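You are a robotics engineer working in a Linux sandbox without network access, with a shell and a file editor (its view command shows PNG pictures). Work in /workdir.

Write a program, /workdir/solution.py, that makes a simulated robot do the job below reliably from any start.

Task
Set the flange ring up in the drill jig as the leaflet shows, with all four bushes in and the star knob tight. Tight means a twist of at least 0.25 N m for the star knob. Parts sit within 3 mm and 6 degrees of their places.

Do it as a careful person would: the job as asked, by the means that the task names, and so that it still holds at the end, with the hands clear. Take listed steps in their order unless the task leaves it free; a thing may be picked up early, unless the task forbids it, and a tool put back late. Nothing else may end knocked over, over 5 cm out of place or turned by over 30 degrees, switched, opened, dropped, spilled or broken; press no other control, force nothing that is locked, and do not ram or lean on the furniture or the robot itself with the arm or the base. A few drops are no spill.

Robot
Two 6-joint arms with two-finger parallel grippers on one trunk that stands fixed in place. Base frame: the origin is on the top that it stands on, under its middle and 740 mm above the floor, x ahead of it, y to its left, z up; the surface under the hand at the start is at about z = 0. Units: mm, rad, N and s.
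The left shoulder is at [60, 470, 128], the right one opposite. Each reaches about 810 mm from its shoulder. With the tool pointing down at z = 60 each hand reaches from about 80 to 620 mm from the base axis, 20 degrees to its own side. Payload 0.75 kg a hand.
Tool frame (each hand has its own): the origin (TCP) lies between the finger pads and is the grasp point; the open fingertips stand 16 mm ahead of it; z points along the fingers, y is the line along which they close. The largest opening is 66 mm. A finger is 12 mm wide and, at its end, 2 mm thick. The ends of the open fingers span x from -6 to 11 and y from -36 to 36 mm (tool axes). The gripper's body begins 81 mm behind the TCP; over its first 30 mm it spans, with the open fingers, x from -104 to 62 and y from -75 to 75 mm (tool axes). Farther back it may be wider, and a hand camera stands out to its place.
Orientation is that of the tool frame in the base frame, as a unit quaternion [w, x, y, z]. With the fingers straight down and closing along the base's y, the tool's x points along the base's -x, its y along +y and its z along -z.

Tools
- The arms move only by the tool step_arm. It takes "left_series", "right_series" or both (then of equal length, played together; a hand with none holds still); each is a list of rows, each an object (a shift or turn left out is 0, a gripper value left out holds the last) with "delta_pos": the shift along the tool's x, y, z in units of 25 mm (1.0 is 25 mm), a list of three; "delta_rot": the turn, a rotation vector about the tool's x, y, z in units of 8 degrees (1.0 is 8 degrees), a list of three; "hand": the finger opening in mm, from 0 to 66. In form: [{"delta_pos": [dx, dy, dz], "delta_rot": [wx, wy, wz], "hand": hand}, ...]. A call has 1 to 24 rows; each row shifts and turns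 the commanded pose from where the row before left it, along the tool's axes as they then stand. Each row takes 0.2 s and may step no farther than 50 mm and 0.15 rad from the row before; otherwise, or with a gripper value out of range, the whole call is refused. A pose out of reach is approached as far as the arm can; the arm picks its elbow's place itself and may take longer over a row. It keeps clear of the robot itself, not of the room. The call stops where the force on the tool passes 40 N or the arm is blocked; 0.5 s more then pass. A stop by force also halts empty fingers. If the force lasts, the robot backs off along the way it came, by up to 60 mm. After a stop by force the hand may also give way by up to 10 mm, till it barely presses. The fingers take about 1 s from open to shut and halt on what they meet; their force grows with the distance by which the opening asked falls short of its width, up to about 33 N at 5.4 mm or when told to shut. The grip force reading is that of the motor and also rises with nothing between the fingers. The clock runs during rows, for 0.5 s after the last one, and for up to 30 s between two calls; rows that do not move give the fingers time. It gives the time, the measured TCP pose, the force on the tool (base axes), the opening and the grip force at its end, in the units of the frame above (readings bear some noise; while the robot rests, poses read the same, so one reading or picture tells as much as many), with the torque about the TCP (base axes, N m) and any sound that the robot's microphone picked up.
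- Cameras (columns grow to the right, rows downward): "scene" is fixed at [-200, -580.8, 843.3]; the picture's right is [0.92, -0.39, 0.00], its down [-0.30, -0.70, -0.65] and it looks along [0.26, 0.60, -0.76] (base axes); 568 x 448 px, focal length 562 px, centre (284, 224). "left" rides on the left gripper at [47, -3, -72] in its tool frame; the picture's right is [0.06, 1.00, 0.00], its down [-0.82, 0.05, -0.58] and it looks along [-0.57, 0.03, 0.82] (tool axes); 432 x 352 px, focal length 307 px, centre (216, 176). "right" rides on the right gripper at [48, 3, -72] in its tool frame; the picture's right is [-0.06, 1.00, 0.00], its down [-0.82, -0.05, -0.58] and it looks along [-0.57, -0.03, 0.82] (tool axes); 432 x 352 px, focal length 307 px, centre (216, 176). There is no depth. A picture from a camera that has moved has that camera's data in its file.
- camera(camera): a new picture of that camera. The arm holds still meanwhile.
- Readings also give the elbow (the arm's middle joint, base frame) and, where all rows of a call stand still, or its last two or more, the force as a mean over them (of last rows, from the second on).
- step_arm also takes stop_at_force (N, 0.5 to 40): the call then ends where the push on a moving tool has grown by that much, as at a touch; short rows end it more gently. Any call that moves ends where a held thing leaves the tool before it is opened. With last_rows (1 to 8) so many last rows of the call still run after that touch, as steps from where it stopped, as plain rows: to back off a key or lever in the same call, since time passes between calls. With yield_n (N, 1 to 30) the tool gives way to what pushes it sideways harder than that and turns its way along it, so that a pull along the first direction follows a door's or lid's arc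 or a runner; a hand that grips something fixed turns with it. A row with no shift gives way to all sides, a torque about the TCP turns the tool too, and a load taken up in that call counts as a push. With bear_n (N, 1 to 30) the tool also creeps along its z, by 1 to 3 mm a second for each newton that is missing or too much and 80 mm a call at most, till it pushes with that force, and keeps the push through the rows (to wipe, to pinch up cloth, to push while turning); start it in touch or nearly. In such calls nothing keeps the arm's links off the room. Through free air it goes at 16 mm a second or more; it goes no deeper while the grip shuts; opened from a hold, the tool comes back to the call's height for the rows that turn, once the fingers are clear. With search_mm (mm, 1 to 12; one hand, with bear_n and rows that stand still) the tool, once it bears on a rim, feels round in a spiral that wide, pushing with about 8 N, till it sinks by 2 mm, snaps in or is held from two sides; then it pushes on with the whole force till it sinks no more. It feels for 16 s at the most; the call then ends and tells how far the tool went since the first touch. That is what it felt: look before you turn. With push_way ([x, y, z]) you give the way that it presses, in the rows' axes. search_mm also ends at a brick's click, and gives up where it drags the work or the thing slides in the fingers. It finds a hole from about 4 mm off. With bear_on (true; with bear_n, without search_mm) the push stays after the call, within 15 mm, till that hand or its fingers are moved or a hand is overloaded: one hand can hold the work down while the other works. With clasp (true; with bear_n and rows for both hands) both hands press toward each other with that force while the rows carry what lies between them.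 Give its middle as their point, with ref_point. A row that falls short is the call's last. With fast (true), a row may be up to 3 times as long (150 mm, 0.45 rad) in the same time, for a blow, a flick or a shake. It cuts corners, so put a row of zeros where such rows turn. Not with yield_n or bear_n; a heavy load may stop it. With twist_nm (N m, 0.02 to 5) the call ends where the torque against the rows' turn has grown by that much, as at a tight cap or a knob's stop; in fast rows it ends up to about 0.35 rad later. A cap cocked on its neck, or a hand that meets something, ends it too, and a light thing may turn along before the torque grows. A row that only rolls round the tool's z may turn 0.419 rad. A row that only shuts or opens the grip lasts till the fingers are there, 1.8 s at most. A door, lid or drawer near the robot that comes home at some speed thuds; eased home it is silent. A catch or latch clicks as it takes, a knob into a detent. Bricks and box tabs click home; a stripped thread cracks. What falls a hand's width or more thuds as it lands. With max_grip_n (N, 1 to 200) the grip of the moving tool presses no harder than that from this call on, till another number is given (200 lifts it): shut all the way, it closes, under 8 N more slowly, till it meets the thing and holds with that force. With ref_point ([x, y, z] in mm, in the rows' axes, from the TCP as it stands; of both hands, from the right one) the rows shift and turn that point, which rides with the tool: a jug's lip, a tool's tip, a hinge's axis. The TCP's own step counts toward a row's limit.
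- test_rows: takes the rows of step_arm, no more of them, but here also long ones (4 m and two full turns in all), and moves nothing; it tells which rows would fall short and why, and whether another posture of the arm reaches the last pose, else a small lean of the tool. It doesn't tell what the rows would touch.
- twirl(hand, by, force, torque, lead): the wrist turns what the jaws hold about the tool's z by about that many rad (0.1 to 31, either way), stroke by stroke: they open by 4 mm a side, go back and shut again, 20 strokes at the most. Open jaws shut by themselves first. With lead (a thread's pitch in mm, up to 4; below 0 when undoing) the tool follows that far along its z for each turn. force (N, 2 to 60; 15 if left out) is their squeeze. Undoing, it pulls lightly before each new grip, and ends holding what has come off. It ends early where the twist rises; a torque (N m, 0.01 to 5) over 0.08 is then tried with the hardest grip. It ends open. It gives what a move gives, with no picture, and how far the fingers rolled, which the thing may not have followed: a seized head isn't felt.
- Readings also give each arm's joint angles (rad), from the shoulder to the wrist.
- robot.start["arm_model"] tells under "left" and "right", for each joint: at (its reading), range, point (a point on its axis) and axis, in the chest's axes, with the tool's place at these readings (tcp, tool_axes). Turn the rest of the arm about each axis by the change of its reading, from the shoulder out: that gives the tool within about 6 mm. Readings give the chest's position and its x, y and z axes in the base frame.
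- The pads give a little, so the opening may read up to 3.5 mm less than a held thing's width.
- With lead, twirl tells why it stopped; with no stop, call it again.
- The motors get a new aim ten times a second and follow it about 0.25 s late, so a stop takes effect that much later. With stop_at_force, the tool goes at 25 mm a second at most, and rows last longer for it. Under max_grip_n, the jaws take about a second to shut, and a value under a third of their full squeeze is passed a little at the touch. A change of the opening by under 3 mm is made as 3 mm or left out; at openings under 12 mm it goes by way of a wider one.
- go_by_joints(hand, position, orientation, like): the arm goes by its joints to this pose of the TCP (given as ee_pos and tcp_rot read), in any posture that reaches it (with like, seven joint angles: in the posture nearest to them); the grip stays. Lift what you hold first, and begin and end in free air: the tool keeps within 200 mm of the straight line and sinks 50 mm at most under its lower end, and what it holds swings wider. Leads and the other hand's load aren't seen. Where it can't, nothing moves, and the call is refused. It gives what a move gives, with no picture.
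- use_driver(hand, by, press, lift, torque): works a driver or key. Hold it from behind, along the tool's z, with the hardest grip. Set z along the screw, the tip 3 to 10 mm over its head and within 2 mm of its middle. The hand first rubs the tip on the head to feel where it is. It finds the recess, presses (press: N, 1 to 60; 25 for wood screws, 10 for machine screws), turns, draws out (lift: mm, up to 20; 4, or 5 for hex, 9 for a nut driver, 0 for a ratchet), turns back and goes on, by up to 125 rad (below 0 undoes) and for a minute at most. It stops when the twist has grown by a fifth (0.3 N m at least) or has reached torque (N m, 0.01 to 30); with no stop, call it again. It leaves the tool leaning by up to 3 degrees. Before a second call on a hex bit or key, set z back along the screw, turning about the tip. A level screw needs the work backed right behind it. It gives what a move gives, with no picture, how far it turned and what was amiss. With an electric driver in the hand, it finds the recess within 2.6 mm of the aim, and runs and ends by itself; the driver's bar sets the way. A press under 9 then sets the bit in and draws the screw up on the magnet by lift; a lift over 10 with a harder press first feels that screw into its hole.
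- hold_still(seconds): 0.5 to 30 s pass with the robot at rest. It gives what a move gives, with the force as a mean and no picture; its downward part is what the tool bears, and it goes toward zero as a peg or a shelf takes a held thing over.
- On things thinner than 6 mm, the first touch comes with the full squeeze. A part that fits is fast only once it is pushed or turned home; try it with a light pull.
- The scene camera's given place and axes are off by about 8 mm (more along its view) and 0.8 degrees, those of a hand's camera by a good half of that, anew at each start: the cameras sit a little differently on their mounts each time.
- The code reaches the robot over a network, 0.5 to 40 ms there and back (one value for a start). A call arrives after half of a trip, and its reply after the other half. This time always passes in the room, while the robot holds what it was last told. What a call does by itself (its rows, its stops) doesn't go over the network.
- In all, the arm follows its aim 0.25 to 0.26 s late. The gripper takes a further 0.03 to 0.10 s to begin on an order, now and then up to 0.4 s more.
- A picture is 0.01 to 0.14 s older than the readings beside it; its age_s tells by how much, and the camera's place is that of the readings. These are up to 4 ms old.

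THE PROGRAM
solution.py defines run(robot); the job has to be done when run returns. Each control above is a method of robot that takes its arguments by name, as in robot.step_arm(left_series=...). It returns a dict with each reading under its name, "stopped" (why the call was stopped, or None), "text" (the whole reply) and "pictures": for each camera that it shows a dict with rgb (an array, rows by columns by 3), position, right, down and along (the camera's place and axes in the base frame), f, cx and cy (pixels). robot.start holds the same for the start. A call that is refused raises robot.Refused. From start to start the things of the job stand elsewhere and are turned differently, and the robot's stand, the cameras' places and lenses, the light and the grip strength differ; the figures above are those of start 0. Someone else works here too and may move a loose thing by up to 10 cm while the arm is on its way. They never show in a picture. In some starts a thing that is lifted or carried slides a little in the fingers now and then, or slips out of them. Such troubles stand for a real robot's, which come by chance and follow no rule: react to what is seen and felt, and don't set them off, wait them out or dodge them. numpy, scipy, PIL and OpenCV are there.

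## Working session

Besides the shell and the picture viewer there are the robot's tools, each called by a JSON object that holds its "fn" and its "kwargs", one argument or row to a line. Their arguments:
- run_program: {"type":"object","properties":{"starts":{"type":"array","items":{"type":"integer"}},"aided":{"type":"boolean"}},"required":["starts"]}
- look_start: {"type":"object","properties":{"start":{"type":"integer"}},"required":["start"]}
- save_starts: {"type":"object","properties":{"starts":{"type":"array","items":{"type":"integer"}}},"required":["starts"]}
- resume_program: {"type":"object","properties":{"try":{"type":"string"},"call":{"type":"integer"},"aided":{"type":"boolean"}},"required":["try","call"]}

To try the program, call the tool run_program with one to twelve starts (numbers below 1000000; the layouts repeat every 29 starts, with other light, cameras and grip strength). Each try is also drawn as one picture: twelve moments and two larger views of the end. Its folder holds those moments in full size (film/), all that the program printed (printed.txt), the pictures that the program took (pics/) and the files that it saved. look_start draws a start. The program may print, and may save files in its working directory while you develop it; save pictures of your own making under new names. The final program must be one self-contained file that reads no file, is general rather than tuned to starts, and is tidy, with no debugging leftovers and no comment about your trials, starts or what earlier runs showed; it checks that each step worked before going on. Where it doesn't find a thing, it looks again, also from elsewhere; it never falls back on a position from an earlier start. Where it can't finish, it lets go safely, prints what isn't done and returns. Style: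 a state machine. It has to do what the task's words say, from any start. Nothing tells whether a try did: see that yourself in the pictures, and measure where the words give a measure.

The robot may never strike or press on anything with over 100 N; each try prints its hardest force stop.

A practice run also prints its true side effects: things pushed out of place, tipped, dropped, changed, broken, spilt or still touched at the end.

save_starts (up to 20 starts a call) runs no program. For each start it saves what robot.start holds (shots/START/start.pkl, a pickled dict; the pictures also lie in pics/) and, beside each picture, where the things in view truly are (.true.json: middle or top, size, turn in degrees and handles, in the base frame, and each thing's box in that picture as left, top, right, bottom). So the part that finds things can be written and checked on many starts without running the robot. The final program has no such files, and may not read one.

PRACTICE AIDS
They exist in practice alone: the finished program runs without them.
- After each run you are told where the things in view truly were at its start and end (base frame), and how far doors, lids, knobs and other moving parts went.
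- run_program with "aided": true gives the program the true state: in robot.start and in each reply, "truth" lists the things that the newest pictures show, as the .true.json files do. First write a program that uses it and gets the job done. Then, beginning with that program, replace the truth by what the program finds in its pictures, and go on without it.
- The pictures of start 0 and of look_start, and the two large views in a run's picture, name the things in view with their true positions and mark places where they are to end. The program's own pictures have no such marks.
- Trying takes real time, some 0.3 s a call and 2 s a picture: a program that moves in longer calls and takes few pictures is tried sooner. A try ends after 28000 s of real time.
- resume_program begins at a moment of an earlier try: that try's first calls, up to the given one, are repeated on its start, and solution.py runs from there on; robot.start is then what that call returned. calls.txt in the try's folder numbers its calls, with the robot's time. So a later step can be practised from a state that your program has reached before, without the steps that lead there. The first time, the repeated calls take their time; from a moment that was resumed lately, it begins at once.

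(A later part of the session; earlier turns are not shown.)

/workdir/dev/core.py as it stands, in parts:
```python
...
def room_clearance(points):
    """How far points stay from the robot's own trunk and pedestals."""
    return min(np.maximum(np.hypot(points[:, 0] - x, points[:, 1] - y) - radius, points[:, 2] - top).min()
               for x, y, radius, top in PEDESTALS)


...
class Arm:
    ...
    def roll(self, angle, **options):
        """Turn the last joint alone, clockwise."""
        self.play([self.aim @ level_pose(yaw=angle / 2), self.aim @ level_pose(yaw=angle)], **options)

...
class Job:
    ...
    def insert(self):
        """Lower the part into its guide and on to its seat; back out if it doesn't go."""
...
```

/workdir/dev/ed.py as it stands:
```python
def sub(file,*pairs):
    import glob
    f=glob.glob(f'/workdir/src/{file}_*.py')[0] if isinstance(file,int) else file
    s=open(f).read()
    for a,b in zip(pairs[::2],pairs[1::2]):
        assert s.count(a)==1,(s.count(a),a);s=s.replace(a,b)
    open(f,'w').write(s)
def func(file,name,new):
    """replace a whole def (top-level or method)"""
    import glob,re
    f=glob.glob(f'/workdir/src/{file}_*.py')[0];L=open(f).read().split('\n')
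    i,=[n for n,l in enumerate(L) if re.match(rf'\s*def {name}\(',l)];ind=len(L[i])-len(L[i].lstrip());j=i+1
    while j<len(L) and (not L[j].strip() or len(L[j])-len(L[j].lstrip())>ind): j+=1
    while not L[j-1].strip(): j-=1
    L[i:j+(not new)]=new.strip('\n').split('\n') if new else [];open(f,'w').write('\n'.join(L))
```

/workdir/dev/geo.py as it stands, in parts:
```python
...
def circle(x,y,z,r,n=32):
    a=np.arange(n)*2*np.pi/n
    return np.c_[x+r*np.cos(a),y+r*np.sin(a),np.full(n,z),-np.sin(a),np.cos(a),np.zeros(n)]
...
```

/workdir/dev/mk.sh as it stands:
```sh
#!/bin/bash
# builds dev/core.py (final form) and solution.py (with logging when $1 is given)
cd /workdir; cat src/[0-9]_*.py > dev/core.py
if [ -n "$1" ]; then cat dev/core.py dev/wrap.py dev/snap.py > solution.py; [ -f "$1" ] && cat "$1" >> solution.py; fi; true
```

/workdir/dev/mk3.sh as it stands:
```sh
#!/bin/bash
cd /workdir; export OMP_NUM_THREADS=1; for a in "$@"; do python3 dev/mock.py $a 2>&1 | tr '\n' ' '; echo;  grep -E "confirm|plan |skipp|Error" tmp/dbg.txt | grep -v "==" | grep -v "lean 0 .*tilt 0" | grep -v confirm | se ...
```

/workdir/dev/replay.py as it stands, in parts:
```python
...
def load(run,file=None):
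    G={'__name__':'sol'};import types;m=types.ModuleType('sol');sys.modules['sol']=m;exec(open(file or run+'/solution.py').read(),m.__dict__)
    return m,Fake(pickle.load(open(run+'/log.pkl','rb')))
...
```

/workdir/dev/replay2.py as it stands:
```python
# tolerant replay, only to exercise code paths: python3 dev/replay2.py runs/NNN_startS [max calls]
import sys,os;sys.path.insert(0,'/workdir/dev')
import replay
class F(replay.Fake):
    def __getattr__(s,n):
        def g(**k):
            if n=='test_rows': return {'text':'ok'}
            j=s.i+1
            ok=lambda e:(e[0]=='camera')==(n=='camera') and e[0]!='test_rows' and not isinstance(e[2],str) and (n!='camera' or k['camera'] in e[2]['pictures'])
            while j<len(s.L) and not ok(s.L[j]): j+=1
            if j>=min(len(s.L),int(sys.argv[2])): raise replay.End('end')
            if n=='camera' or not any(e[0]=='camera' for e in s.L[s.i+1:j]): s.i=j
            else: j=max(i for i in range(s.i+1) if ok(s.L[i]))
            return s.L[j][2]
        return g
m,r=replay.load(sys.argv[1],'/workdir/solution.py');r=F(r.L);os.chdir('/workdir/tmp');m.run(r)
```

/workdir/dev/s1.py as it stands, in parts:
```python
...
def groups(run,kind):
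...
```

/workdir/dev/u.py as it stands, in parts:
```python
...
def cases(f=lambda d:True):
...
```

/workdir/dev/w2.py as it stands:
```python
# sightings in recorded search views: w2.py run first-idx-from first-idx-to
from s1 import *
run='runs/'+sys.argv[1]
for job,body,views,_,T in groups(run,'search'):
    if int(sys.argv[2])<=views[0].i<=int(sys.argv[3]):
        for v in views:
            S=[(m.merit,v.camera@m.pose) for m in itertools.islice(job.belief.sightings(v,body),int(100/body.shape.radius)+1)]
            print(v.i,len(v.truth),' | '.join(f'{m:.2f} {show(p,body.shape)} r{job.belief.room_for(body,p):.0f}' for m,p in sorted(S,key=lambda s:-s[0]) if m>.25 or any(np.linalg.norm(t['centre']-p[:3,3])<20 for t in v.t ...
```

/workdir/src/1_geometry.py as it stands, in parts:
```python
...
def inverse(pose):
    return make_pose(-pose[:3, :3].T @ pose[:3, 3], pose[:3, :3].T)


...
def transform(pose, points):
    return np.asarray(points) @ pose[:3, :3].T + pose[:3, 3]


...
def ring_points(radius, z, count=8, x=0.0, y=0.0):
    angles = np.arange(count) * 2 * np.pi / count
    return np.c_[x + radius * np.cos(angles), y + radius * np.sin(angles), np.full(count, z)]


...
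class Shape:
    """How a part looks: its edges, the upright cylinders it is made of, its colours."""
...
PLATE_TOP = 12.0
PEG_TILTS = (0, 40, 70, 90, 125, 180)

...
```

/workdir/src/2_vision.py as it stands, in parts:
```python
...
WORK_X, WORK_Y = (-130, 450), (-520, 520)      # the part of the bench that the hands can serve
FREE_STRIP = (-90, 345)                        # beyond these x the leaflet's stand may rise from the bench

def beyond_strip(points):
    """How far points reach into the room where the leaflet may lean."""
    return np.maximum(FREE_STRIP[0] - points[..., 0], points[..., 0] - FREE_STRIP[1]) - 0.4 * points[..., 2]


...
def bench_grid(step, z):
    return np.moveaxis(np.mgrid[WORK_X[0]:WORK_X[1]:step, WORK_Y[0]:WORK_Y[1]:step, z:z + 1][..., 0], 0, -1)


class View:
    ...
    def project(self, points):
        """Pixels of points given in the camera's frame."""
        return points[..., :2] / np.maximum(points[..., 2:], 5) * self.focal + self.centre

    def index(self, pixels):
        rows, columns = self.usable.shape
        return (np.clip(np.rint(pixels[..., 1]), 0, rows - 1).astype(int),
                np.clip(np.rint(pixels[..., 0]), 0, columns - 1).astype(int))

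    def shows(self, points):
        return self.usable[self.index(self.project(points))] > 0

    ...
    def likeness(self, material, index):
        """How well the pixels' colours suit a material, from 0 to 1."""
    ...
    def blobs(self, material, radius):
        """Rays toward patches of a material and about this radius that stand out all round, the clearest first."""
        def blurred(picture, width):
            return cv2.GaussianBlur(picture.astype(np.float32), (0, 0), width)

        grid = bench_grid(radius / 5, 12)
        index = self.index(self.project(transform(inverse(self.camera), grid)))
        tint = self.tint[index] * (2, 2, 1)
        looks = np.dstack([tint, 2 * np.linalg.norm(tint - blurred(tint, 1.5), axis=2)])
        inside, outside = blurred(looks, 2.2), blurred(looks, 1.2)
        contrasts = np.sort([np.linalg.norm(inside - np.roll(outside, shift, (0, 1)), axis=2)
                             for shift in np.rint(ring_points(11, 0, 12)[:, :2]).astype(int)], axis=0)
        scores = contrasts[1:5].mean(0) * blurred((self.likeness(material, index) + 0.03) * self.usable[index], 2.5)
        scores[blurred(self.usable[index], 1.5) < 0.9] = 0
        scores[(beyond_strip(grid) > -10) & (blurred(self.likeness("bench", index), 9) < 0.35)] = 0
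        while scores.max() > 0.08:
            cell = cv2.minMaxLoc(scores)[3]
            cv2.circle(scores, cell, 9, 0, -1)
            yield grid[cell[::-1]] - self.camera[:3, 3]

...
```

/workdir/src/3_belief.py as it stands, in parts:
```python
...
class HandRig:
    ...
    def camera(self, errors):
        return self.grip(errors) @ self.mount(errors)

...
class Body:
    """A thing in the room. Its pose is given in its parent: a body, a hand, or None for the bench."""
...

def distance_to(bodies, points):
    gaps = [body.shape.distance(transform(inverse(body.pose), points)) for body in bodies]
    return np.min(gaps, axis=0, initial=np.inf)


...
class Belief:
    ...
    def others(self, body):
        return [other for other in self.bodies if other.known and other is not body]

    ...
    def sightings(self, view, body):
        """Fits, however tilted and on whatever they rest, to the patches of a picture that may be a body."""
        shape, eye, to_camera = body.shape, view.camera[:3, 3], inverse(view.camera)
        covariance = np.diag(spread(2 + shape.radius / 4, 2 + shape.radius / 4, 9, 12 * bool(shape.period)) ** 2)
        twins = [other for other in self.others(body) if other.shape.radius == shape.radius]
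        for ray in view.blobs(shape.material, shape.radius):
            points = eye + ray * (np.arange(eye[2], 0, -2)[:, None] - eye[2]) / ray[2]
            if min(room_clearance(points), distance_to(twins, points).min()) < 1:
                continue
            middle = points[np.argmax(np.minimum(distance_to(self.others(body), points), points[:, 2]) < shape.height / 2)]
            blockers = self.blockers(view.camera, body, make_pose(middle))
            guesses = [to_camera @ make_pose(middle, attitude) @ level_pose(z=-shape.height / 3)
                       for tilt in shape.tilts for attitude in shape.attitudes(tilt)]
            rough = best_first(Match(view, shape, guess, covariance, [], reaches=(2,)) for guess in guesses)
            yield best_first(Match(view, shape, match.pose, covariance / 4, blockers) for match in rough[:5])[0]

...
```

```bash
cd /workdir; cat > dev/w3.py <<'E'
from s1 import *
run='runs/'+sys.argv[1]
for job,body,views,_,T in groups(run,'search'):
    if int(sys.argv[2])<=views[0].i<=int(sys.argv[3]):
        for v in views:
            eye=v.camera[:3,3];R=list(v.blobs(body.shape.material,body.shape.radius));o=[]
            for t in v.truth:
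                c=np.array(t['centre'])
                for k,r in enumerate(R):
                    d=np.linalg.norm(np.cross(c-eye,r))/np.linalg.norm(r)
                    if d<16: o.append((k,round(d)))
            print(v.i,len(R),o,[v.shows(transform(inverse(v.camera),[t['centre']])) for t in v.truth], {n:p[:3,3] for n,p in [(b.name,b.pose) for b in job.belief.others(body) if 'drill' in b.name]} if v.i==392 else '')
E
export OMP_NUM_THREADS=1; python3 dev/w3.py 027_start1043 380 560; cat dev/u0.py dev/u.py dev/u2.py | head -60
```

```text
392 38 [(0, 7), (4, 15)] [array([ True])] {'drill bush 1': array([120., -35.,  57.]), 'drill bush 3': array([253., 227.,  16.]), 'drill bush 4': array([245., 274.,  16.])}
396 94 [(38, 7), (56, 11)] [array([ True])] 
437 74 [(11, 8), (22, 8), (50, 8), (58, 15)] [array([ True])] 
441 82 [] [array([False])] 
455 77 [] [array([False])] 
460 61 [] [array([False])] 
473 80 [(18, 12), (23, 8), (46, 16), (62, 9), (68, 15)] [array([ True])] 
535 74 [(14, 8), (22, 4), (53, 12), (60, 14), (64, 16)] [array([ True])] 
539 87 [] [array([False])] 
553 77 [] [array([False])] 
558 63 [] [array([False])] 
# collects views with stray pegs into tmp/pegs.pkl
from s1 import *
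D=[]
for f in sorted(glob.glob('runs/*/snap.pkl')):
    run=f[:-9];L=pickle.load(open(run+'/log.pkl','rb'));cnt=Counter()
    start={k:v for k,v in L[0][2].items()}
    for s in pickle.load(open(f,'rb')):
        if s['name'][:4] not in('rest','dril'): continue
        r=L[s['i']][2];(side,p),=r['pictures'].items();kind=s['name'].rstrip('1234 ')
        T=[t for t in r.get('truth',[]) if t['name']==kind and not any(n[:9]==kind[:9] and n!=s['name'] and np.linalg.norm(q[:3,3]-t['centre'])<13 for n,q in s['bodies'].items())]
        us=np.unpackbits(s['usable']).reshape(352,432);vis=[]
        for t in T:
            c=transform(inverse(s['camera']),t['centre']);px=c[:2]/c[2]*p['f']+(216,176)
            if 12<px[0]<420 and 12<px[1]<340 and us[int(px[1]),int(px[0])]: vis.append(t)
        key=tuple(np.round(np.array(vis[0]['centre'])/20)) if vis else None;cnt[key]+=1
        if cnt[key]<=(8 if vis else 6): D.append(dict(s,run=run[5:],side=side,pic=p,truth=vis,start=start,key=key))
pickle.dump(D,open('tmp/pegs.pkl','wb'));print(len(D),Counter((d['name'][:4],bool(d['truth'])) for d in D),len({(d['run'],d['key']) for d in D if d['key']}))
import sys,pickle,glob,time,types;sys.path.insert(0,'/workdir/dev')
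from core import *
np.set_printoptions(precision=0,suppress=True,linewidth=200)
J={}
def cases(f=lambda d:True):
    for d in pickle.load(open('/workdir/tmp/pegs.pkl','rb')):
        if not f(d): continue
        if d['run'] not in J: J[d['run']]=Job(types.SimpleNamespace(start=d['start']))
        job=J[d['run']]
        for b in job.belief.bodies:
            b.parent=None;b.local=d['bodies'].get(b.name)
            if b.name==d['name']: body=b;b.local=None
        rig=job.arms[d['side']=='right'].rig;rig.bench_tint=d['tint']
        v=View(d['pic'],rig,66);v.camera=d['camera'];v.usable=np.unpackbits(d['usable']).reshape(v.usable.shape);v.tint
        yield d,job,body,v
def crop(v,c,txt='',half=35,size=100):
    P=transform(inverse(v.camera),c);c=v.project(P);k=size/(half*v.focal/P[2])/2
    im=cv2.warpAffine(np.clip(v.rgb*1.3,0,255).astype(np.uint8),np.array([[k,0,size/2-k*c[0]],[0,k,size/2-k*c[1]]]),(size,size),flags=cv2.INTER_CUBIC)
    cv2.putText(im,txt,(2,10),0,.35,(255,255,0));return im
def sheet(T,n=12):
    T=list(T)
    while len(T)%n: T.append(T[0]*0)
    cv2.imwrite('/workdir/tmp/a.png',np.vstack([np.hstack(T[i:i+n]) for i in range(0,len(T),n)])[...,::-1])
from u import *
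R=[]
for n,(d,job,body,v) in enumerate(cases()):
    if n%2!=int(sys.argv[1]): continue
    t0=time.time();F=[]
    for m in itertools.islice(job.belief.sightings(v,body),12):
        p=v.camera@m.pose;c=transform(p,(0,0,1));e=v.camera[:3,3];u=(c-e)/np.linalg.norm(c-e)
        F.append(dict(merit=m.merit,true=any(np.linalg.norm(np.cross(t['centre']-e,u))<14 for t in d['truth']),pose=p,s=m.support,q=m.quality,sh=m.share))
    R.append((n,d['run'],d['i'],d['name'],d['truth'],F,time.time()-t0));pickle.dump(R,open(f'tmp/u2_{sys.argv[1]}.pkl','wb'))
```

```bash
cd /workdir; export OMP_NUM_THREADS=1; python3 dev/u0.py; cat > dev/u5.py <<'E'
from u import *
def blurred(p,w): return cv2.GaussianBlur(p.astype(np.float32),(0,0),w)
def blobs(self,material,radius,cap,pw):
    grid=bench_grid(radius/5,12);index=self.index(self.project(transform(inverse(self.camera),grid)))
    if not hasattr(self,'C'):
        tint=self.tint[index]*(2,2,1);looks=np.dstack([tint,2*np.linalg.norm(tint-blurred(tint,1.5),axis=2)])
        inside,outside=blurred(looks,2.2),blurred(looks,1.2)
        self.C=np.sort([np.linalg.norm(inside-np.roll(outside,s,(0,1)),axis=2) for s in np.rint(ring_points(11,0,12)[:,:2]).astype(int)],axis=0)
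    c=self.C[1:5].mean(0)
    if cap=='rel': c=c/(.5+self.C[6:].mean(0))
    elif cap=='rel2': c=c/(.25+self.C[8:].mean(0))
    else: c=cap*np.tanh(c/cap)
    scores=c*blurred((self.likeness(material,index)+.03)*self.usable[index],2.5)*(1-pw*blurred(self.likeness('red',index),2.5))
    scores[blurred(self.usable[index],1.5)<.9]=0
    while scores.max()>.03:
        cell=cv2.minMaxLoc(scores)[3];cv2.circle(scores,cell,9,0,-1);yield grid[cell[::-1]]-self.camera[:3,3]
V=[(9,0,0),(9,0,1),(9,2,1),(.5,2,1),('rel',0,1),('rel',2,1),('rel2',2,1)];R={k:[] for k in V};N=[]
for n,(d,job,body,v) in enumerate(cases(lambda d:d['truth'] and d['kind']=='search')):
    eye=v.camera[:3,3];O=job.belief.others(body);tw=[o for o in O if o.shape.radius==body.shape.radius];P=[]
    for o in O:
        s=Shape(0,0);s.solids=[x for x in o.shape.solids if x[1]<10 or o.shape.material==body.shape.material]
        if s.solids: b=Body('',s);b.local=o.pose;P.append(b)
    N.append(d['name'][0])
    for k in V:
        rank=0;hit=99
        for ray in blobs(v,body.shape.material,body.shape.radius,*k[:2]):
            pts=eye+ray*(np.arange(eye[2],0,-2)[:,None]-eye[2])/ray[2]
            if room_clearance(pts)<1: continue
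            if k[2]:
                first=np.argmax(np.minimum(distance_to(O,pts),pts[:,2]-2.1)<0)
                if distance_to(P,pts[:first+1]).min()<2: continue
            elif distance_to(tw,pts).min()<1: continue
            if any(np.linalg.norm(np.cross(t['centre']-eye,ray))/np.linalg.norm(ray)<13 for t in d['truth']): hit=rank;break
            rank+=1
            if rank>30: break
        R[k].append(hit)
N=np.array(N)
for k in V: r=np.array(R[k]);print(k,*[(c,int((N==c).sum()),[int((r[N==c]<m).sum()) for m in(1,3,6,12,30)]) for c in 'rd'])
E
time python3 dev/u5.py
```

```text
331 Counter({('rest', True): 147, ('dril', True): 131, ('rest', False): 37, ('dril', False): 16}) 58
(9, 0, 0) ('r', 50, [37, 47, 47, 47, 49]) ('d', 58, [16, 29, 39, 53, 58])
(9, 0, 1) ('r', 50, [37, 47, 47, 47, 49]) ('d', 58, [27, 38, 50, 56, 58])
(9, 2, 1) ('r', 50, [40, 47, 47, 48, 49]) ('d', 58, [37, 50, 55, 58, 58])
(0.5, 2, 1) ('r', 50, [38, 43, 48, 48, 50]) ('d', 58, [30, 47, 54, 57, 58])
('rel', 0, 1) ('r', 50, [38, 45, 48, 49, 50]) ('d', 58, [44, 53, 58, 58, 58])
('rel', 2, 1) ('r', 50, [38, 45, 48, 49, 50]) ('d', 58, [44, 54, 57, 58, 58])
('rel2', 2, 1) ('r', 50, [39, 44, 48, 50, 50]) ('d', 58, [46, 55, 58, 58, 58])
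real	0m24.591s
user	0m23.552s
sys	0m1.032s
```

```bash
cd /workdir; export OMP_NUM_THREADS=1; sed -i "s/ or o.shape.material==body.shape.material//; s/^V=.*;R=/V=[('rel2',0,1),('rel2',2,1),('rel',0,1)];R=/" dev/u5.py; python3 dev/u5.py; python3 - <<'E'
import sys; sys.path.insert(0,'dev')
from ed import *
func(1,'distance','''
    def distance(self, points, widest=np.inf):
        """Rough distance of points from the part, or from its pieces up to a radius; below zero inside."""
        x, radius, bore, low, high = np.array(self.solids).T[..., None]
        out, z = np.hypot(points[:, 0] - x, points[:, 1]), points[:, 2]
        posts = np.max([out - radius, np.where(bore > 0, bore - out, -radius), z - high, low - z], axis=0)
        slabs = [(abs(points - middle) - half).max(1) for middle, half in self.slabs if half[1] < widest]
        return np.min([*np.where(radius < widest, posts, np.inf), *slabs], axis=0)
''')
sub(1,'PEG_TILTS = (0, 40, 70, 90, 125, 180)','PEG_RADIUS, PEG_TILTS = 10, (0, 40, 70, 90, 125, 180)      # of buttons and bushes')
sub(2,'''        scores = contrasts[1:5].mean(0) * blurred((self.likeness(material, index) + 0.03) * self.usable[index], 2.5)
''','''        scores = blurred((self.likeness(material, index) + 0.03) * self.usable[index], 2.5)
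        scores *= contrasts[1:5].mean(0) / (0.25 + contrasts[8:].mean(0))
''','while scores.max() > 0.08:','while scores.max() > 0.05:')
sub(3,'''def distance_to(bodies, points):
    gaps = [body.shape.distance(transform(inverse(body.pose), points)) for body in bodies]''','''def distance_to(bodies, points, widest=np.inf):
    gaps = [body.shape.distance(transform(inverse(body.pose), points), widest) for body in bodies]''',
'''        twins = [other for other in self.others(body) if other.shape.radius == shape.radius]
''','',
'''            if min(room_clearance(points), distance_to(twins, points).min()) < 1:
                continue
            middle = points[np.argmax(np.minimum(distance_to(self.others(body), points), points[:, 2]) < shape.height / 2)]
''','''            free = np.minimum(distance_to(self.others(body), points), points[:, 2])
            posts = distance_to(self.others(body), points[:np.argmax(free <= 2) + 2], PEG_RADIUS)
            if room_clearance(points) < 1 or shape.radius < PEG_RADIUS and posts.min() < 2:
                continue
            middle = points[np.argmax(free < shape.height / 2)]
''')
E
dev/mk.sh dev/p_drop.py; python3 dev/w2.py 027_start1043 380 480 | cut -c1-200; (timeout 500 python3 dev/u2.py 0 & timeout 500 python3 dev/u2.py 1; wait); python3 - <<'E'
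import pickle,numpy as np
R=sum((pickle.load(open(f'/workdir/tmp/u2_{i}.pkl','rb')) for i in(0,1)),[]);print(len(R),np.mean([r[-1] for r in R]))
for k in 'rd':
    A=np.array([(max([f['merit'] for f in r[5] if f['true']],default=0),max([f['merit'] for f in r[5] if not f['true']],default=0)) for r in R if r[3][0]==k and r[4]])
    print(k,len(A),'true pct',np.percentile(A[:,0],[5,10,25,50]).round(2),'false',np.percentile(A[:,1],[50,75,90,95]).round(2),'win',(A[:,0]>A[:,1]).mean())
E
```

```text
('rel2', 0, 1) ('r', 50, [39, 44, 48, 49, 50]) ('d', 58, [46, 55, 58, 58, 58])
('rel2', 2, 1) ('r', 50, [39, 44, 48, 50, 50]) ('d', 58, [46, 55, 58, 58, 58])
('rel', 0, 1) ('r', 50, [38, 45, 48, 49, 50]) ('d', 58, [44, 53, 58, 58, 58])
392 1 0.56 [271 143 23] t97 h46 r0 | 0.45 [269 142 26] t109 h41 r1 | 0.26 [119 21 23] t90 h-3 r1
396 1 0.52 [269 143 21] t86 h48 r-1 | 0.37 [ -79 -106  2] t91 h40 r-2 | 0.35 [165 30 46] t124 h149 r7 | 0.33 [-18 -70  6] t67 h-161 r0 | 0.31 [ 5 -53 14] t9 h-161 r4 | 0.28 [ -79 -137  1] t94 h42 r-4 
437 1 0.62 [276 156 19] t90 h48 r-4 | 0.56 [271 146 25] t91 h48 r3 | 0.40 [171 213 37] t129 h54 r-0 | 0.34 [116 -26 69] t67 h-71 r-2
441 1 0.35 [-73 -44 11] t126 h118 r2 | 0.31 [-76 -79  7] t96 h-92 r1 | 0.30 [-117 161  -5] t69 h178 r-11 | 0.27 [ -79 -108  5] t68 h28 r-1 | 0.27 [-89 138 18] t118 h-32 r10 | 0.26 [-102 148  9] t122 h
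455 1 0.34 [ -76 -189  5] t69 h28 r-0 | 0.31 [-107 -286  0] t132 h35 r-8 | 0.31 [ -76 -170  5] t68 h-33 r-1 | 0.30 [ -79 -105  4] t66 h-5 r-2 | 0.30 [-81 -75  4] t67 h33 r-2 | 0.29 [-118 -294  -5] t12
460 1 0.27 [144 17 58] t149 h106 r-4 | 0.26 [151 18 66] t125 h40 r-1
473 1 0.63 [276 163 14] t89 h40 r-7 | 0.46 [272 153 18] t75 h-129 r-4 | 0.29 [23 34 5] t33 h-4 r-9 | 0.25 [ 199 -119  20] t77 h-107 r-2Traceback (most recent call last):
  File "<stdin>", line 2, in <module>
  File "<stdin>", line 2, in <genexpr>
EOFError: Ran out of input
```

```bash
cd /workdir; python3 - <<'E'
import pickle,glob
seen={}
for f in sorted(glob.glob('runs/0[12][678]_*/log.pkl')):
    n=int(f.split('start')[1].split('/')[0])%29
    if n in seen: continue
    for e in pickle.load(open(f,'rb')):
        if isinstance(e[2],dict):
            for t in e[2].get('truth',[]):
                if t['name']=='leaflet': seen[n]=(*t['centre'][:2],t['yaw'])
print(sorted((v,k) for k,v in seen.items()))
E
python3 - <<'E'
import pickle,numpy as np
R=[]
for i in (0,1):
    try: R+=pickle.load(open(f'/workdir/tmp/u2_{i}.pkl','rb'))
    except Exception: pass
print(len(R),np.mean([r[-1] for r in R]))
for k in 'rd':
    A=np.array([(max([f['merit'] for f in r[5] if f['true']],default=0),max([f['merit'] for f in r[5] if not f['true']],default=0)) for r in R if r[3][0]==k and r[4]])
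    print(k,len(A),'true pct',np.percentile(A[:,0],[5,10,25,50]).round(2),'false',np.percentile(A[:,1],[50,75,90,95]).round(2),'win',(A[:,0]>A[:,1]).mean())
E
```

```text
[((-240.0, -123.0, 90.0), 8), ((-209.0, -102.0, 91.0), 17), ((-203.0, 4.0, 94.0), 12), ((-196.0, 24.0, 90.0), 14), ((-192.0, 72.0, 89.0), 27), ((-186.0, -36.0, 85.0), 9), ((-185.0, -143.0, 88.0), 21), ((-185.0, 116.0, 93.0), 13), ((-184.0, 65.0, 97.0), 23), ((-181.0, -55.0, 90.0), 7), ((-178.0, -31.0, 89.0), 19), ((-177.0, -65.0, 91.0), 28), ((-175.0, 139.0, 91.0), 20), ((-174.0, -97.0, 91.0), 6), ((-174.0, 83.0, 92.0), 24), ((-173.0, -67.0, 94.0), 4), ((-166.0, -49.0, 91.0), 22), ((-165.0, 89.0, 90.0), 1), ((441.0, -32.0, -86.0), 2), ((445.0, -173.0, -92.0), 16), ((464.0, -29.0, -98.0), 15), ((480.0, -17.0, -98.0), 5), ((482.0, 28.0, -86.0), 26), ((485.0, 83.0, -92.0), 11), ((485.0, 124.0, -91.0), 0), ((486.0, -55.0, -93.0), 18), ((493.0, -19.0, -94.0), 25), ((494.0, 144.0, -88.0), 3), ((540.0, 65.0, -90.0), 10)]
132 3.7432170329671917
r 57 true pct [0.43 0.47 0.52 0.62] false [0.37 0.45 0.53 0.55] win 0.8771929824561403
d 51 true pct [0.37 0.38 0.45 0.54] false [0.3  0.33 0.38 0.41] win 0.9607843137254902
```

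```bash
cd /workdir; export OMP_NUM_THREADS=1; python3 - <<'E'
import sys; sys.path.insert(0,'dev')
from ed import *
sub(2,'(-90, 345)','(-70, 345)','- 0.4 * points[..., 2]','- 0.45 * points[..., 2]')
E
dev/mk.sh dev/p_drop.py; python3 dev/replay2.py runs/018_start2009 400 | tail -3 & dev/mk3.sh "14 1001" | head -1; wait
```

```text
replay.End: end

calls 122 pics 29 real 26
The flange ring is set up and the star knob is tight. calls 1017 pics 239 real 35 time 1603 
```

{"fn": "run_program", "kwargs": {
  "starts": [2011,1031,1043,2001,2003,2005,2007,2017,2021,2025],
  "aided": true
}}

```text
start 2011: the program ran to its end; ended at 154 s after 198 calls; force stops 0; side effects: none; picture: runs/028_start2011/film.png
truly, at the start (base frame, mm): jig base middle [155.0, 47.0, 47.0], turned -90.0 degrees; rest button middle [-12.0, 196.0, 17.0], turned -75.0 degrees; rest button middle [0.0, 149.0, 17.0], turned -75.0 degrees; rest button middle [12.0, 103.0, 17.0], turned -75.0 degrees; centring boss middle [151.0, 274.0, 25.0], turned -120.0 degrees; flange ring middle [288.0, 330.0, 8.0], turned -97.0 degrees; bush plate middle [239.0, -220.0, 14.0], turned -93.0 degrees; drill bush middle [54.0, -96.0, 18.0], turned -116.0 degrees; drill bush middle [34.0, -139.0, 18.0], turned -116.0 degrees; drill bush middle [13.0, -182.0, 18.0], turned -116.0 degrees; drill bush middle [-8.0, -225.0, 18.0], turned -116.0 degrees; thrust collar middle [131.0, -117.0, 6.0], turned -93.0 degrees; star knob middle [115.0, -306.0, 14.0], turned -115.0 degrees
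truly, at the end (base frame, mm): jig base middle [155.0, 47.0, 47.0], turned -90.0 degrees; rest button middle [0.0, 148.0, 17.0], turned -75.0 degrees; rest button middle [13.0, 93.0, 27.0], turned -76.0 degrees; centring boss middle [151.0, 274.0, 25.0], turned -120.0 degrees; flange ring middle [288.0, 330.0, 8.0], turned -97.0 degrees; bush plate middle [239.0, -220.0, 14.0], turned -93.0 degrees; drill bush middle [54.0, -96.0, 18.0], turned -116.0 degrees; drill bush middle [34.0, -139.0, 18.0], turned -116.0 degrees; drill bush middle [13.0, -182.0, 18.0], turned -116.0 degrees; drill bush middle [-8.0, -225.0, 18.0], turned -116.0 degrees; thrust collar middle [131.0, -117.0, 6.0], turned -93.0 degrees; star knob middle [115.0, -306.0, 14.0], turned -115.0 degrees; button stand middle [0.0, 148.0, 8.0], turned -75.0 degrees; bush stand middle [23.0, -161.0, 8.0], turned -116.0 degrees; leaflet middle [450.0, -1.0, 133.0], turned -82.0 degrees
Not done: rest button 1 in its place, rest button 2 in its place, rest button 3 in its place, centring boss in its place, flange ring in its place, bush plate in its place, drill bush 1 in its place, drill bush 2 in its place, drill bush 3 in its place, drill bush 4 in its place, thrust collar in its place, star knob in its place, star knob tight
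calls 199 pics 28 real 208

start 1031: the program ran to its end; ended at 1161 s after 670 calls; force stops 0; side effects: none; picture: runs/028_start1031/film.png
truly, at the start (base frame, mm): jig base middle [155.0, -53.0, 47.0], turned -90.0 degrees; rest button middle [107.0, 173.0, 17.0], turned -76.0 degrees; rest button middle [119.0, 126.0, 17.0], turned -76.0 degrees; rest button middle [131.0, 80.0, 17.0], turned -76.0 degrees; centring boss middle [273.0, 35.0, 25.0], turned -127.0 degrees; flange ring middle [275.0, 251.0, 8.0], turned -55.0 degrees; bush plate middle [246.0, -266.0, 14.0], turned -100.0 degrees; drill bush middle [-5.0, -175.0, 18.0], turned -91.0 degrees; drill bush middle [-6.0, -223.0, 18.0], turned -91.0 degrees; drill bush middle [-7.0, -271.0, 18.0], turned -91.0 degrees; drill bush middle [-7.0, -319.0, 18.0], turned -91.0 degrees; thrust collar middle [84.0, -220.0, 6.0], turned -50.0 degrees; star knob middle [116.0, -303.0, 14.0], turned -62.0 degrees; leaflet middle [445.0, -173.0, 133.0], turned -92.0 degrees
truly, at the end (base frame, mm): jig base middle [155.0, -53.0, 47.0], turned -90.0 degrees; rest button middle [134.0, -4.0, 17.0], turned -69.0 degrees; centring boss middle [155.0, -40.0, 41.0], turned -143.0 degrees; flange ring middle [155.0, -40.0, 36.0], turned -73.0 degrees; bush plate middle [155.0, -56.0, 58.0], turned -90.0 degrees; drill bush middle [127.0, -68.0, 57.0], turned -147.0 degrees; drill bush middle [126.0, -12.0, 57.0], turned -98.0 degrees; drill bush middle [183.0, -12.0, 57.0], turned -119.0 degrees; drill bush middle [183.0, -69.0, 57.0], turned 70.0 degrees; thrust collar middle [155.0, -40.0, 78.0], turned -50.0 degrees; star knob middle [155.0, -40.0, 98.0], turned 84.0 degrees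; leaflet middle [445.0, -173.0, 133.0], turned -92.0 degrees; button stand middle [119.0, 128.0, 8.0], turned -76.0 degrees; bush stand middle [-5.0, -249.0, 8.0], turned -91.0 degrees
The flange ring is set up and the star knob is tight.
calls 671 pics 148 real 1506

start 1043: the program ran to its end; ended at 1848 s after 1143 calls; force stops 2, the hardest at 48 N; side effects: none; picture: runs/028_start1043/film.png
truly, at the start (base frame, mm): jig base middle [145.0, -47.0, 47.0], turned 90.0 degrees; rest button middle [283.0, -237.0, 17.0], turned 75.0 degrees; rest button middle [296.0, -191.0, 17.0], turned 75.0 degrees; rest button middle [309.0, -144.0, 17.0], turned 75.0 degrees; centring boss middle [133.0, -204.0, 25.0], turned 98.0 degrees; flange ring middle [11.0, -274.0, 8.0], turned 87.0 degrees; bush plate middle [29.0, 210.0, 14.0], turned 120.0 degrees; drill bush middle [264.0, 134.0, 18.0], turned 99.0 degrees; drill bush middle [257.0, 182.0, 18.0], turned 99.0 degrees; drill bush middle [249.0, 229.0, 18.0], turned 99.0 degrees; drill bush middle [241.0, 277.0, 18.0], turned 99.0 degrees; thrust collar middle [258.0, 41.0, 6.0], turned 59.0 degrees; star knob middle [160.0, 232.0, 14.0], turned 111.0 degrees; button stand middle [296.0, -191.0, 8.0], turned 75.0 degrees; bush stand middle [253.0, 205.0, 8.0], turned 99.0 degrees
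truly, at the end (base frame, mm): jig base middle [146.0, -54.0, 47.0], turned 89.0 degrees; flange ring middle [146.0, -67.0, 36.0], turned 70.0 degrees; bush plate middle [146.0, -51.0, 58.0], turned 89.0 degrees; drill bush middle [118.0, -38.0, 57.0], turned 100.0 degrees; drill bush middle [88.0, 189.0, 9.0], turned 120.0 degrees; drill bush middle [173.0, -96.0, 57.0], turned -83.0 degrees; drill bush middle [174.0, -39.0, 57.0], turned -55.0 degrees; thrust collar middle [146.0, -67.0, 78.0], turned 84.0 degrees; star knob middle [146.0, -67.0, 98.0], turned -109.0 degrees; bush stand middle [253.0, 205.0, 8.0], turned 99.0 degrees; button stand middle [296.0, -192.0, 8.0], turned 75.0 degrees
skipped drill bush 2
The flange ring is set up and the star knob is tight.
calls 1144 pics 276 real 2126

start 2001: the program ran to its end; ended at 2191 s after 1182 calls; force stops 0; side effects: none; picture: runs/028_start2001/film.png
truly, at the start (base frame, mm): jig base middle [155.0, 47.0, 47.0], turned -90.0 degrees; rest button middle [52.0, 333.0, 17.0], turned -103.0 degrees; rest button middle [41.0, 286.0, 17.0], turned -103.0 degrees; rest button middle [31.0, 240.0, 17.0], turned -103.0 degrees; centring boss middle [164.0, 194.0, 25.0], turned -85.0 degrees; flange ring middle [262.0, 366.0, 8.0], turned -90.0 degrees; bush plate middle [279.0, -181.0, 14.0], turned -74.0 degrees; drill bush middle [78.0, -167.0, 18.0], turned -92.0 degrees; drill bush middle [76.0, -215.0, 18.0], turned -92.0 degrees; drill bush middle [74.0, -263.0, 18.0], turned -92.0 degrees; drill bush middle [73.0, -311.0, 18.0], turned -92.0 degrees; thrust collar middle [169.0, -130.0, 6.0], turned -64.0 degrees; star knob middle [148.0, -248.0, 14.0], turned -79.0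 degrees; leaflet middle [485.0, 124.0, 133.0], turned -91.0 degrees; bush stand middle [75.0, -239.0, 8.0], turned -92.0 degrees; button stand middle [41.0, 286.0, 8.0], turned -103.0 degrees
truly, at the end (base frame, mm): jig base middle [155.0, 47.0, 47.0], turned -90.0 degrees; rest button middle [104.0, -2.0, 27.0], turned -136.0 degrees; flange ring middle [155.0, 60.0, 35.0], turned -15.0 degrees; bush plate middle [155.0, 44.0, 57.0], turned -90.0 degrees; drill bush middle [126.0, 32.0, 56.0], turned -112.0 degrees; drill bush middle [127.0, 88.0, 57.0], turned 145.0 degrees; drill bush middle [184.0, 88.0, 58.0], turned -25.0 degrees; drill bush middle [183.0, 31.0, 57.0], turned -12.0 degrees; thrust collar middle [155.0, 61.0, 77.0], turned -43.0 degrees; star knob middle [155.0, 60.0, 98.0], turned 13.0 degrees; bush stand middle [75.0, -239.0, 8.0], turned -92.0 degrees; button stand middle [41.0, 288.0, 8.0], turned -103.0 degrees; leaflet middle [485.0, 124.0, 133.0], turned -91.0 degrees
skipped rest button 3
The flange ring is set up and the star knob is tight.
calls 1183 pics 256 real 2386

start 2003: the program ran to its end; ended at 1425 s after 844 calls; force stops 0; side effects: none; picture: runs/028_start2003/film.png
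truly, at the start (base frame, mm): jig base middle [155.0, 47.0, 47.0], turned -90.0 degrees; rest button middle [41.0, 256.0, 17.0], turned -95.0 degrees; rest button middle [37.0, 208.0, 17.0], turned -95.0 degrees; rest button middle [32.0, 161.0, 17.0], turned -95.0 degrees; centring boss middle [175.0, 257.0, 25.0], turned -85.0 degrees; flange ring middle [286.0, 258.0, 8.0], turned -90.0 degrees; bush plate middle [242.0, -161.0, 14.0], turned -91.0 degrees; drill bush middle [38.0, -103.0, 18.0], turned -105.0 degrees; drill bush middle [26.0, -149.0, 18.0], turned -105.0 degrees; drill bush middle [14.0, -196.0, 18.0], turned -105.0 degrees; drill bush middle [1.0, -242.0, 18.0], turned -105.0 degrees; thrust collar middle [138.0, -121.0, 6.0], turned -69.0 degrees; star knob middle [164.0, -290.0, 14.0], turned -72.0 degrees
truly, at the end (base frame, mm): jig base middle [155.0, 47.0, 47.0], turned -90.0 degrees; flange ring middle [154.0, 61.0, 36.0], turned -137.0 degrees; bush plate middle [154.0, 44.0, 58.0], turned -89.0 degrees; drill bush middle [126.0, 31.0, 57.0], turned 149.0 degrees; drill bush middle [126.0, 88.0, 57.0], turned 144.0 degrees; drill bush middle [182.0, 88.0, 57.0], turned -123.0 degrees; drill bush middle [183.0, 32.0, 57.0], turned -83.0 degrees; thrust collar middle [155.0, 60.0, 78.0], turned -56.0 degrees; star knob middle [155.0, 60.0, 98.0], turned 110.0 degrees; button stand middle [37.0, 209.0, 8.0], turned -95.0 degrees; bush stand middle [21.0, -174.0, 8.0], turned -105.0 degrees; leaflet middle [441.0, -32.0, 133.0], turned -86.0 degrees
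The flange ring is set up and the star knob is tight.
calls 845 pics 194 real 1816

start 2005: the program ran to its end; ended at 2850 s after 1181 calls; force stops 0; side effects: none; picture: runs/028_start2005/film.png
truly, at the start (base frame, mm): jig base middle [145.0, -47.0, 47.0], turned 90.0 degrees; rest button middle [313.0, -264.0, 17.0], turned 118.0 degrees; rest button middle [290.0, -222.0, 17.0], turned 118.0 degrees; rest button middle [267.0, -180.0, 17.0], turned 118.0 degrees; centring boss middle [157.0, -185.0, 25.0], turned 85.0 degrees; flange ring middle [27.0, -251.0, 8.0], turned 73.0 degrees; bush plate middle [23.0, 166.0, 14.0], turned 99.0 degrees; drill bush middle [303.0, 95.0, 18.0], turned 118.0 degrees; drill bush middle [280.0, 137.0, 18.0], turned 118.0 degrees; drill bush middle [258.0, 180.0, 18.0], turned 118.0 degrees; drill bush middle [235.0, 222.0, 18.0], turned 118.0 degrees; thrust collar middle [142.0, 151.0, 6.0], turned 89.0 degrees; bush stand middle [269.0, 159.0, 8.0], turned 118.0 degrees; button stand middle [290.0, -222.0, 8.0], turned 118.0 degrees
truly, at the end (base frame, mm): jig base middle [145.0, -47.0, 47.0], turned 90.0 degrees; centring boss middle [145.0, -60.0, 41.0], turned 99.0 degrees; flange ring middle [144.0, -61.0, 41.0], turned 60.0 degrees; bush plate middle [23.0, 166.0, 14.0], turned 99.0 degrees; drill bush middle [303.0, 95.0, 18.0], turned 118.0 degrees; drill bush middle [280.0, 137.0, 18.0], turned 118.0 degrees; drill bush middle [258.0, 180.0, 18.0], turned 118.0 degrees; drill bush middle [235.0, 222.0, 18.0], turned 118.0 degrees; thrust collar middle [142.0, 151.0, 6.0], turned 89.0 degrees; star knob middle [154.0, 251.0, 14.0], turned 97.0 degrees; button stand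 middle [290.0, -222.0, 8.0], turned 118.0 degrees; bush stand middle [269.0, 159.0, 8.0], turned 118.0 degrees
skipped rest button 1
Not done: flange ring in its place, bush plate in its place, drill bush 1 in its place, drill bush 2 in its place, drill bush 3 in its place, drill bush 4 in its place, thrust collar in its place, star knob in its place, star knob tight
calls 1182 pics 277 real 3309

start 2007: the program ran to its end; ended at 1419 s after 818 calls; force stops 0; side effects: none; picture: runs/028_start2007/film.png
truly, at the start (base frame, mm): jig base middle [145.0, -47.0, 47.0], turned 90.0 degrees; rest button middle [274.0, -256.0, 17.0], turned 116.0 degrees; rest button middle [253.0, -212.0, 17.0], turned 116.0 degrees; rest button middle [232.0, -169.0, 17.0], turned 116.0 degrees; centring boss middle [63.0, -181.0, 25.0], turned 100.0 degrees; flange ring middle [28.0, -300.0, 8.0], turned 97.0 degrees; bush plate middle [21.0, 195.0, 14.0], turned 106.0 degrees; drill bush middle [304.0, 99.0, 18.0], turned 102.0 degrees; drill bush middle [294.0, 146.0, 18.0], turned 102.0 degrees; drill bush middle [284.0, 193.0, 18.0], turned 102.0 degrees; drill bush middle [274.0, 240.0, 18.0], turned 102.0 degrees; thrust collar middle [157.0, 183.0, 6.0], turned 114.0 degrees; star knob middle [169.0, 281.0, 14.0], turned 102.0 degrees; button stand middle [253.0, -212.0, 8.0], turned 116.0 degrees; bush stand middle [289.0, 169.0, 8.0], turned 102.0 degrees
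truly, at the end (base frame, mm): jig base middle [145.0, -47.0, 47.0], turned 90.0 degrees; bush plate middle [145.0, -44.0, 58.0], turned 90.0 degrees; drill bush middle [117.0, -32.0, 57.0], turned 108.0 degrees; drill bush middle [117.0, -88.0, 57.0], turned -162.0 degrees; drill bush middle [174.0, -88.0, 57.0], turned -79.0 degrees; drill bush middle [173.0, -32.0, 57.0], turned 7.0 degrees; thrust collar middle [145.0, -60.0, 78.0], turned 94.0 degrees; star knob middle [145.0, -60.0, 98.0], turned -124.0 degrees; button stand middle [253.0, -212.0, 8.0], turned 116.0 degrees; bush stand middle [288.0, 170.0, 8.0], turned 102.0 degrees
The flange ring is set up and the star knob is tight.
calls 819 pics 179 real 1680

start 2017: the program ran to its end; ended at 1006 s after 449 calls; force stops 0; side effects: none; picture: runs/028_start2017/film.png
truly, at the start (base frame, mm): jig base middle [155.0, -53.0, 47.0], turned -90.0 degrees; rest button middle [107.0, 173.0, 17.0], turned -76.0 degrees; rest button middle [119.0, 126.0, 17.0], turned -76.0 degrees; rest button middle [131.0, 80.0, 17.0], turned -76.0 degrees; centring boss middle [273.0, 35.0, 25.0], turned -127.0 degrees; flange ring middle [275.0, 251.0, 8.0], turned -55.0 degrees; bush plate middle [246.0, -266.0, 14.0], turned -100.0 degrees; drill bush middle [-5.0, -175.0, 18.0], turned -91.0 degrees; drill bush middle [-6.0, -223.0, 18.0], turned -91.0 degrees; drill bush middle [-6.0, -271.0, 18.0], turned -91.0 degrees; drill bush middle [-7.0, -319.0, 18.0], turned -91.0 degrees; thrust collar middle [84.0, -220.0, 6.0], turned -50.0 degrees; star knob middle [116.0, -303.0, 14.0], turned -62.0 degrees; leaflet middle [445.0, -172.0, 133.0], turned -92.0 degrees
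truly, at the end (base frame, mm): jig base middle [155.0, -53.0, 47.0], turned -90.0 degrees; rest button middle [134.0, -76.0, 17.0], turned -41.0 degrees; rest button middle [134.0, -4.0, 17.0], turned 119.0 degrees; rest button middle [197.0, -40.0, 17.0], turned -169.0 degrees; centring boss middle [288.0, -27.0, 23.0], turned -63.0 degrees; flange ring middle [275.0, 251.0, 8.0], turned -55.0 degrees; bush plate middle [246.0, -266.0, 14.0], turned -100.0 degrees; drill bush middle [-5.0, -175.0, 18.0], turned -91.0 degrees; drill bush middle [-6.0, -223.0, 18.0], turned -91.0 degrees; drill bush middle [-6.0, -271.0, 18.0], turned -91.0 degrees; drill bush middle [-7.0, -319.0, 18.0], turned -91.0 degrees; thrust collar middle [84.0, -220.0, 6.0], turned -50.0 degrees; star knob middle [116.0, -303.0, 14.0], turned -62.0 degrees; leaflet middle [447.0, -175.0, 133.0], turned -92.0 degrees; button stand middle [119.0, 127.0, 8.0], turned -75.0 degrees; bush stand middle [-6.0, -247.0, 8.0], turned -91.0 degrees
Not done: centring boss in its place, flange ring in its place, bush plate in its place, drill bush 1 in its place, drill bush 2 in its place, drill bush 3 in its place, drill bush 4 in its place, thrust collar in its place, star knob in its place, star knob tight
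calls 450 pics 115 real 1052

start 2021: the program ran to its end; ended at 2144 s after 941 calls; force stops 0; side effects: none; picture: runs/028_start2021/film.png
truly, at the start (base frame, mm): jig base middle [145.0, 53.0, 47.0], turned 90.0 degrees; rest button middle [274.0, -215.0, 17.0], turned 82.0 degrees; rest button middle [280.0, -167.0, 17.0], turned 82.0 degrees; rest button middle [287.0, -120.0, 17.0], turned 82.0 degrees; centring boss middle [138.0, -119.0, 25.0], turned 100.0 degrees; flange ring middle [134.0, -286.0, 8.0], turned 80.0 degrees; bush plate middle [42.0, 281.0, 14.0], turned 101.0 degrees; drill bush middle [331.0, 165.0, 18.0], turned 92.0 degrees; drill bush middle [330.0, 213.0, 18.0], turned 92.0 degrees; drill bush middle [328.0, 261.0, 18.0], turned 92.0 degrees; drill bush middle [327.0, 309.0, 18.0], turned 92.0 degrees; thrust collar middle [156.0, 192.0, 6.0], turned 76.0 degrees; star knob middle [168.0, 302.0, 14.0], turned 54.0 degrees; bush stand middle [329.0, 237.0, 8.0], turned 92.0 degrees; button stand middle [280.0, -167.0, 8.0], turned 82.0 degrees
truly, at the end (base frame, mm): jig base middle [144.0, 52.0, 47.0], turned 90.0 degrees; flange ring middle [144.0, 39.0, 36.0], turned 111.0 degrees; bush plate middle [144.0, 54.0, 58.0], turned 90.0 degrees; drill bush middle [116.0, 67.0, 57.0], turned -29.0 degrees; drill bush middle [115.0, 10.0, 58.0], turned 128.0 degrees; drill bush middle [172.0, 10.0, 58.0], turned 151.0 degrees; drill bush middle [172.0, 66.0, 57.0], turned 104.0 degrees; thrust collar middle [146.0, 79.0, 62.0], turned 59.0 degrees; star knob middle [144.0, 39.0, 98.0], turned -146.0 degrees; bush stand middle [328.0, 238.0, 8.0], turned 92.0 degrees; button stand middle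 [280.0, -168.0, 8.0], turned 82.0 degrees
skipped thrust collar
The flange ring is set up and the star knob is tight.
calls 942 pics 227 real 3428

start 2025: the program ran to its end; ended at 1509 s after 878 calls; force stops 0; side effects: none; picture: runs/028_start2025/film.png
truly, at the start (base frame, mm): jig base middle [145.0, 3.0, 47.0], turned 90.0 degrees; rest button middle [308.0, -213.0, 17.0], turned 106.0 degrees; rest button middle [295.0, -167.0, 17.0], turned 106.0 degrees; rest button middle [282.0, -121.0, 17.0], turned 106.0 degrees; centring boss middle [142.0, -172.0, 25.0], turned 81.0 degrees; flange ring middle [-2.0, -280.0, 8.0], turned 81.0 degrees; bush plate middle [40.0, 189.0, 14.0], turned 134.0 degrees; drill bush middle [257.0, 77.0, 18.0], turned 68.0 degrees; drill bush middle [275.0, 122.0, 18.0], turned 68.0 degrees; drill bush middle [293.0, 166.0, 18.0], turned 68.0 degrees; drill bush middle [311.0, 211.0, 18.0], turned 68.0 degrees; thrust collar middle [190.0, 149.0, 6.0], turned 74.0 degrees; star knob middle [69.0, 338.0, 14.0], turned 85.0 degrees; button stand middle [295.0, -167.0, 8.0], turned 106.0 degrees; bush stand middle [284.0, 144.0, 8.0], turned 68.0 degrees
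truly, at the end (base frame, mm): jig base middle [145.0, 3.0, 47.0], turned 90.0 degrees; flange ring middle [145.0, -10.0, 36.0], turned 62.0 degrees; bush plate middle [145.0, 6.0, 58.0], turned 90.0 degrees; drill bush middle [117.0, 18.0, 57.0], turned 101.0 degrees; drill bush middle [117.0, -39.0, 57.0], turned 34.0 degrees; drill bush middle [174.0, -38.0, 57.0], turned -44.0 degrees; drill bush middle [173.0, 19.0, 57.0], turned -30.0 degrees; thrust collar middle [145.0, -10.0, 78.0], turned 55.0 degrees; star knob middle [145.0, -10.0, 98.0], turned 166.0 degrees; button stand middle [295.0, -167.0, 8.0], turned 106.0 degrees; bush stand middle [282.0, 145.0, 8.0], turned 68.0 degrees
The flange ring is set up and the star knob is tight.
calls 879 pics 190 real 1814
```

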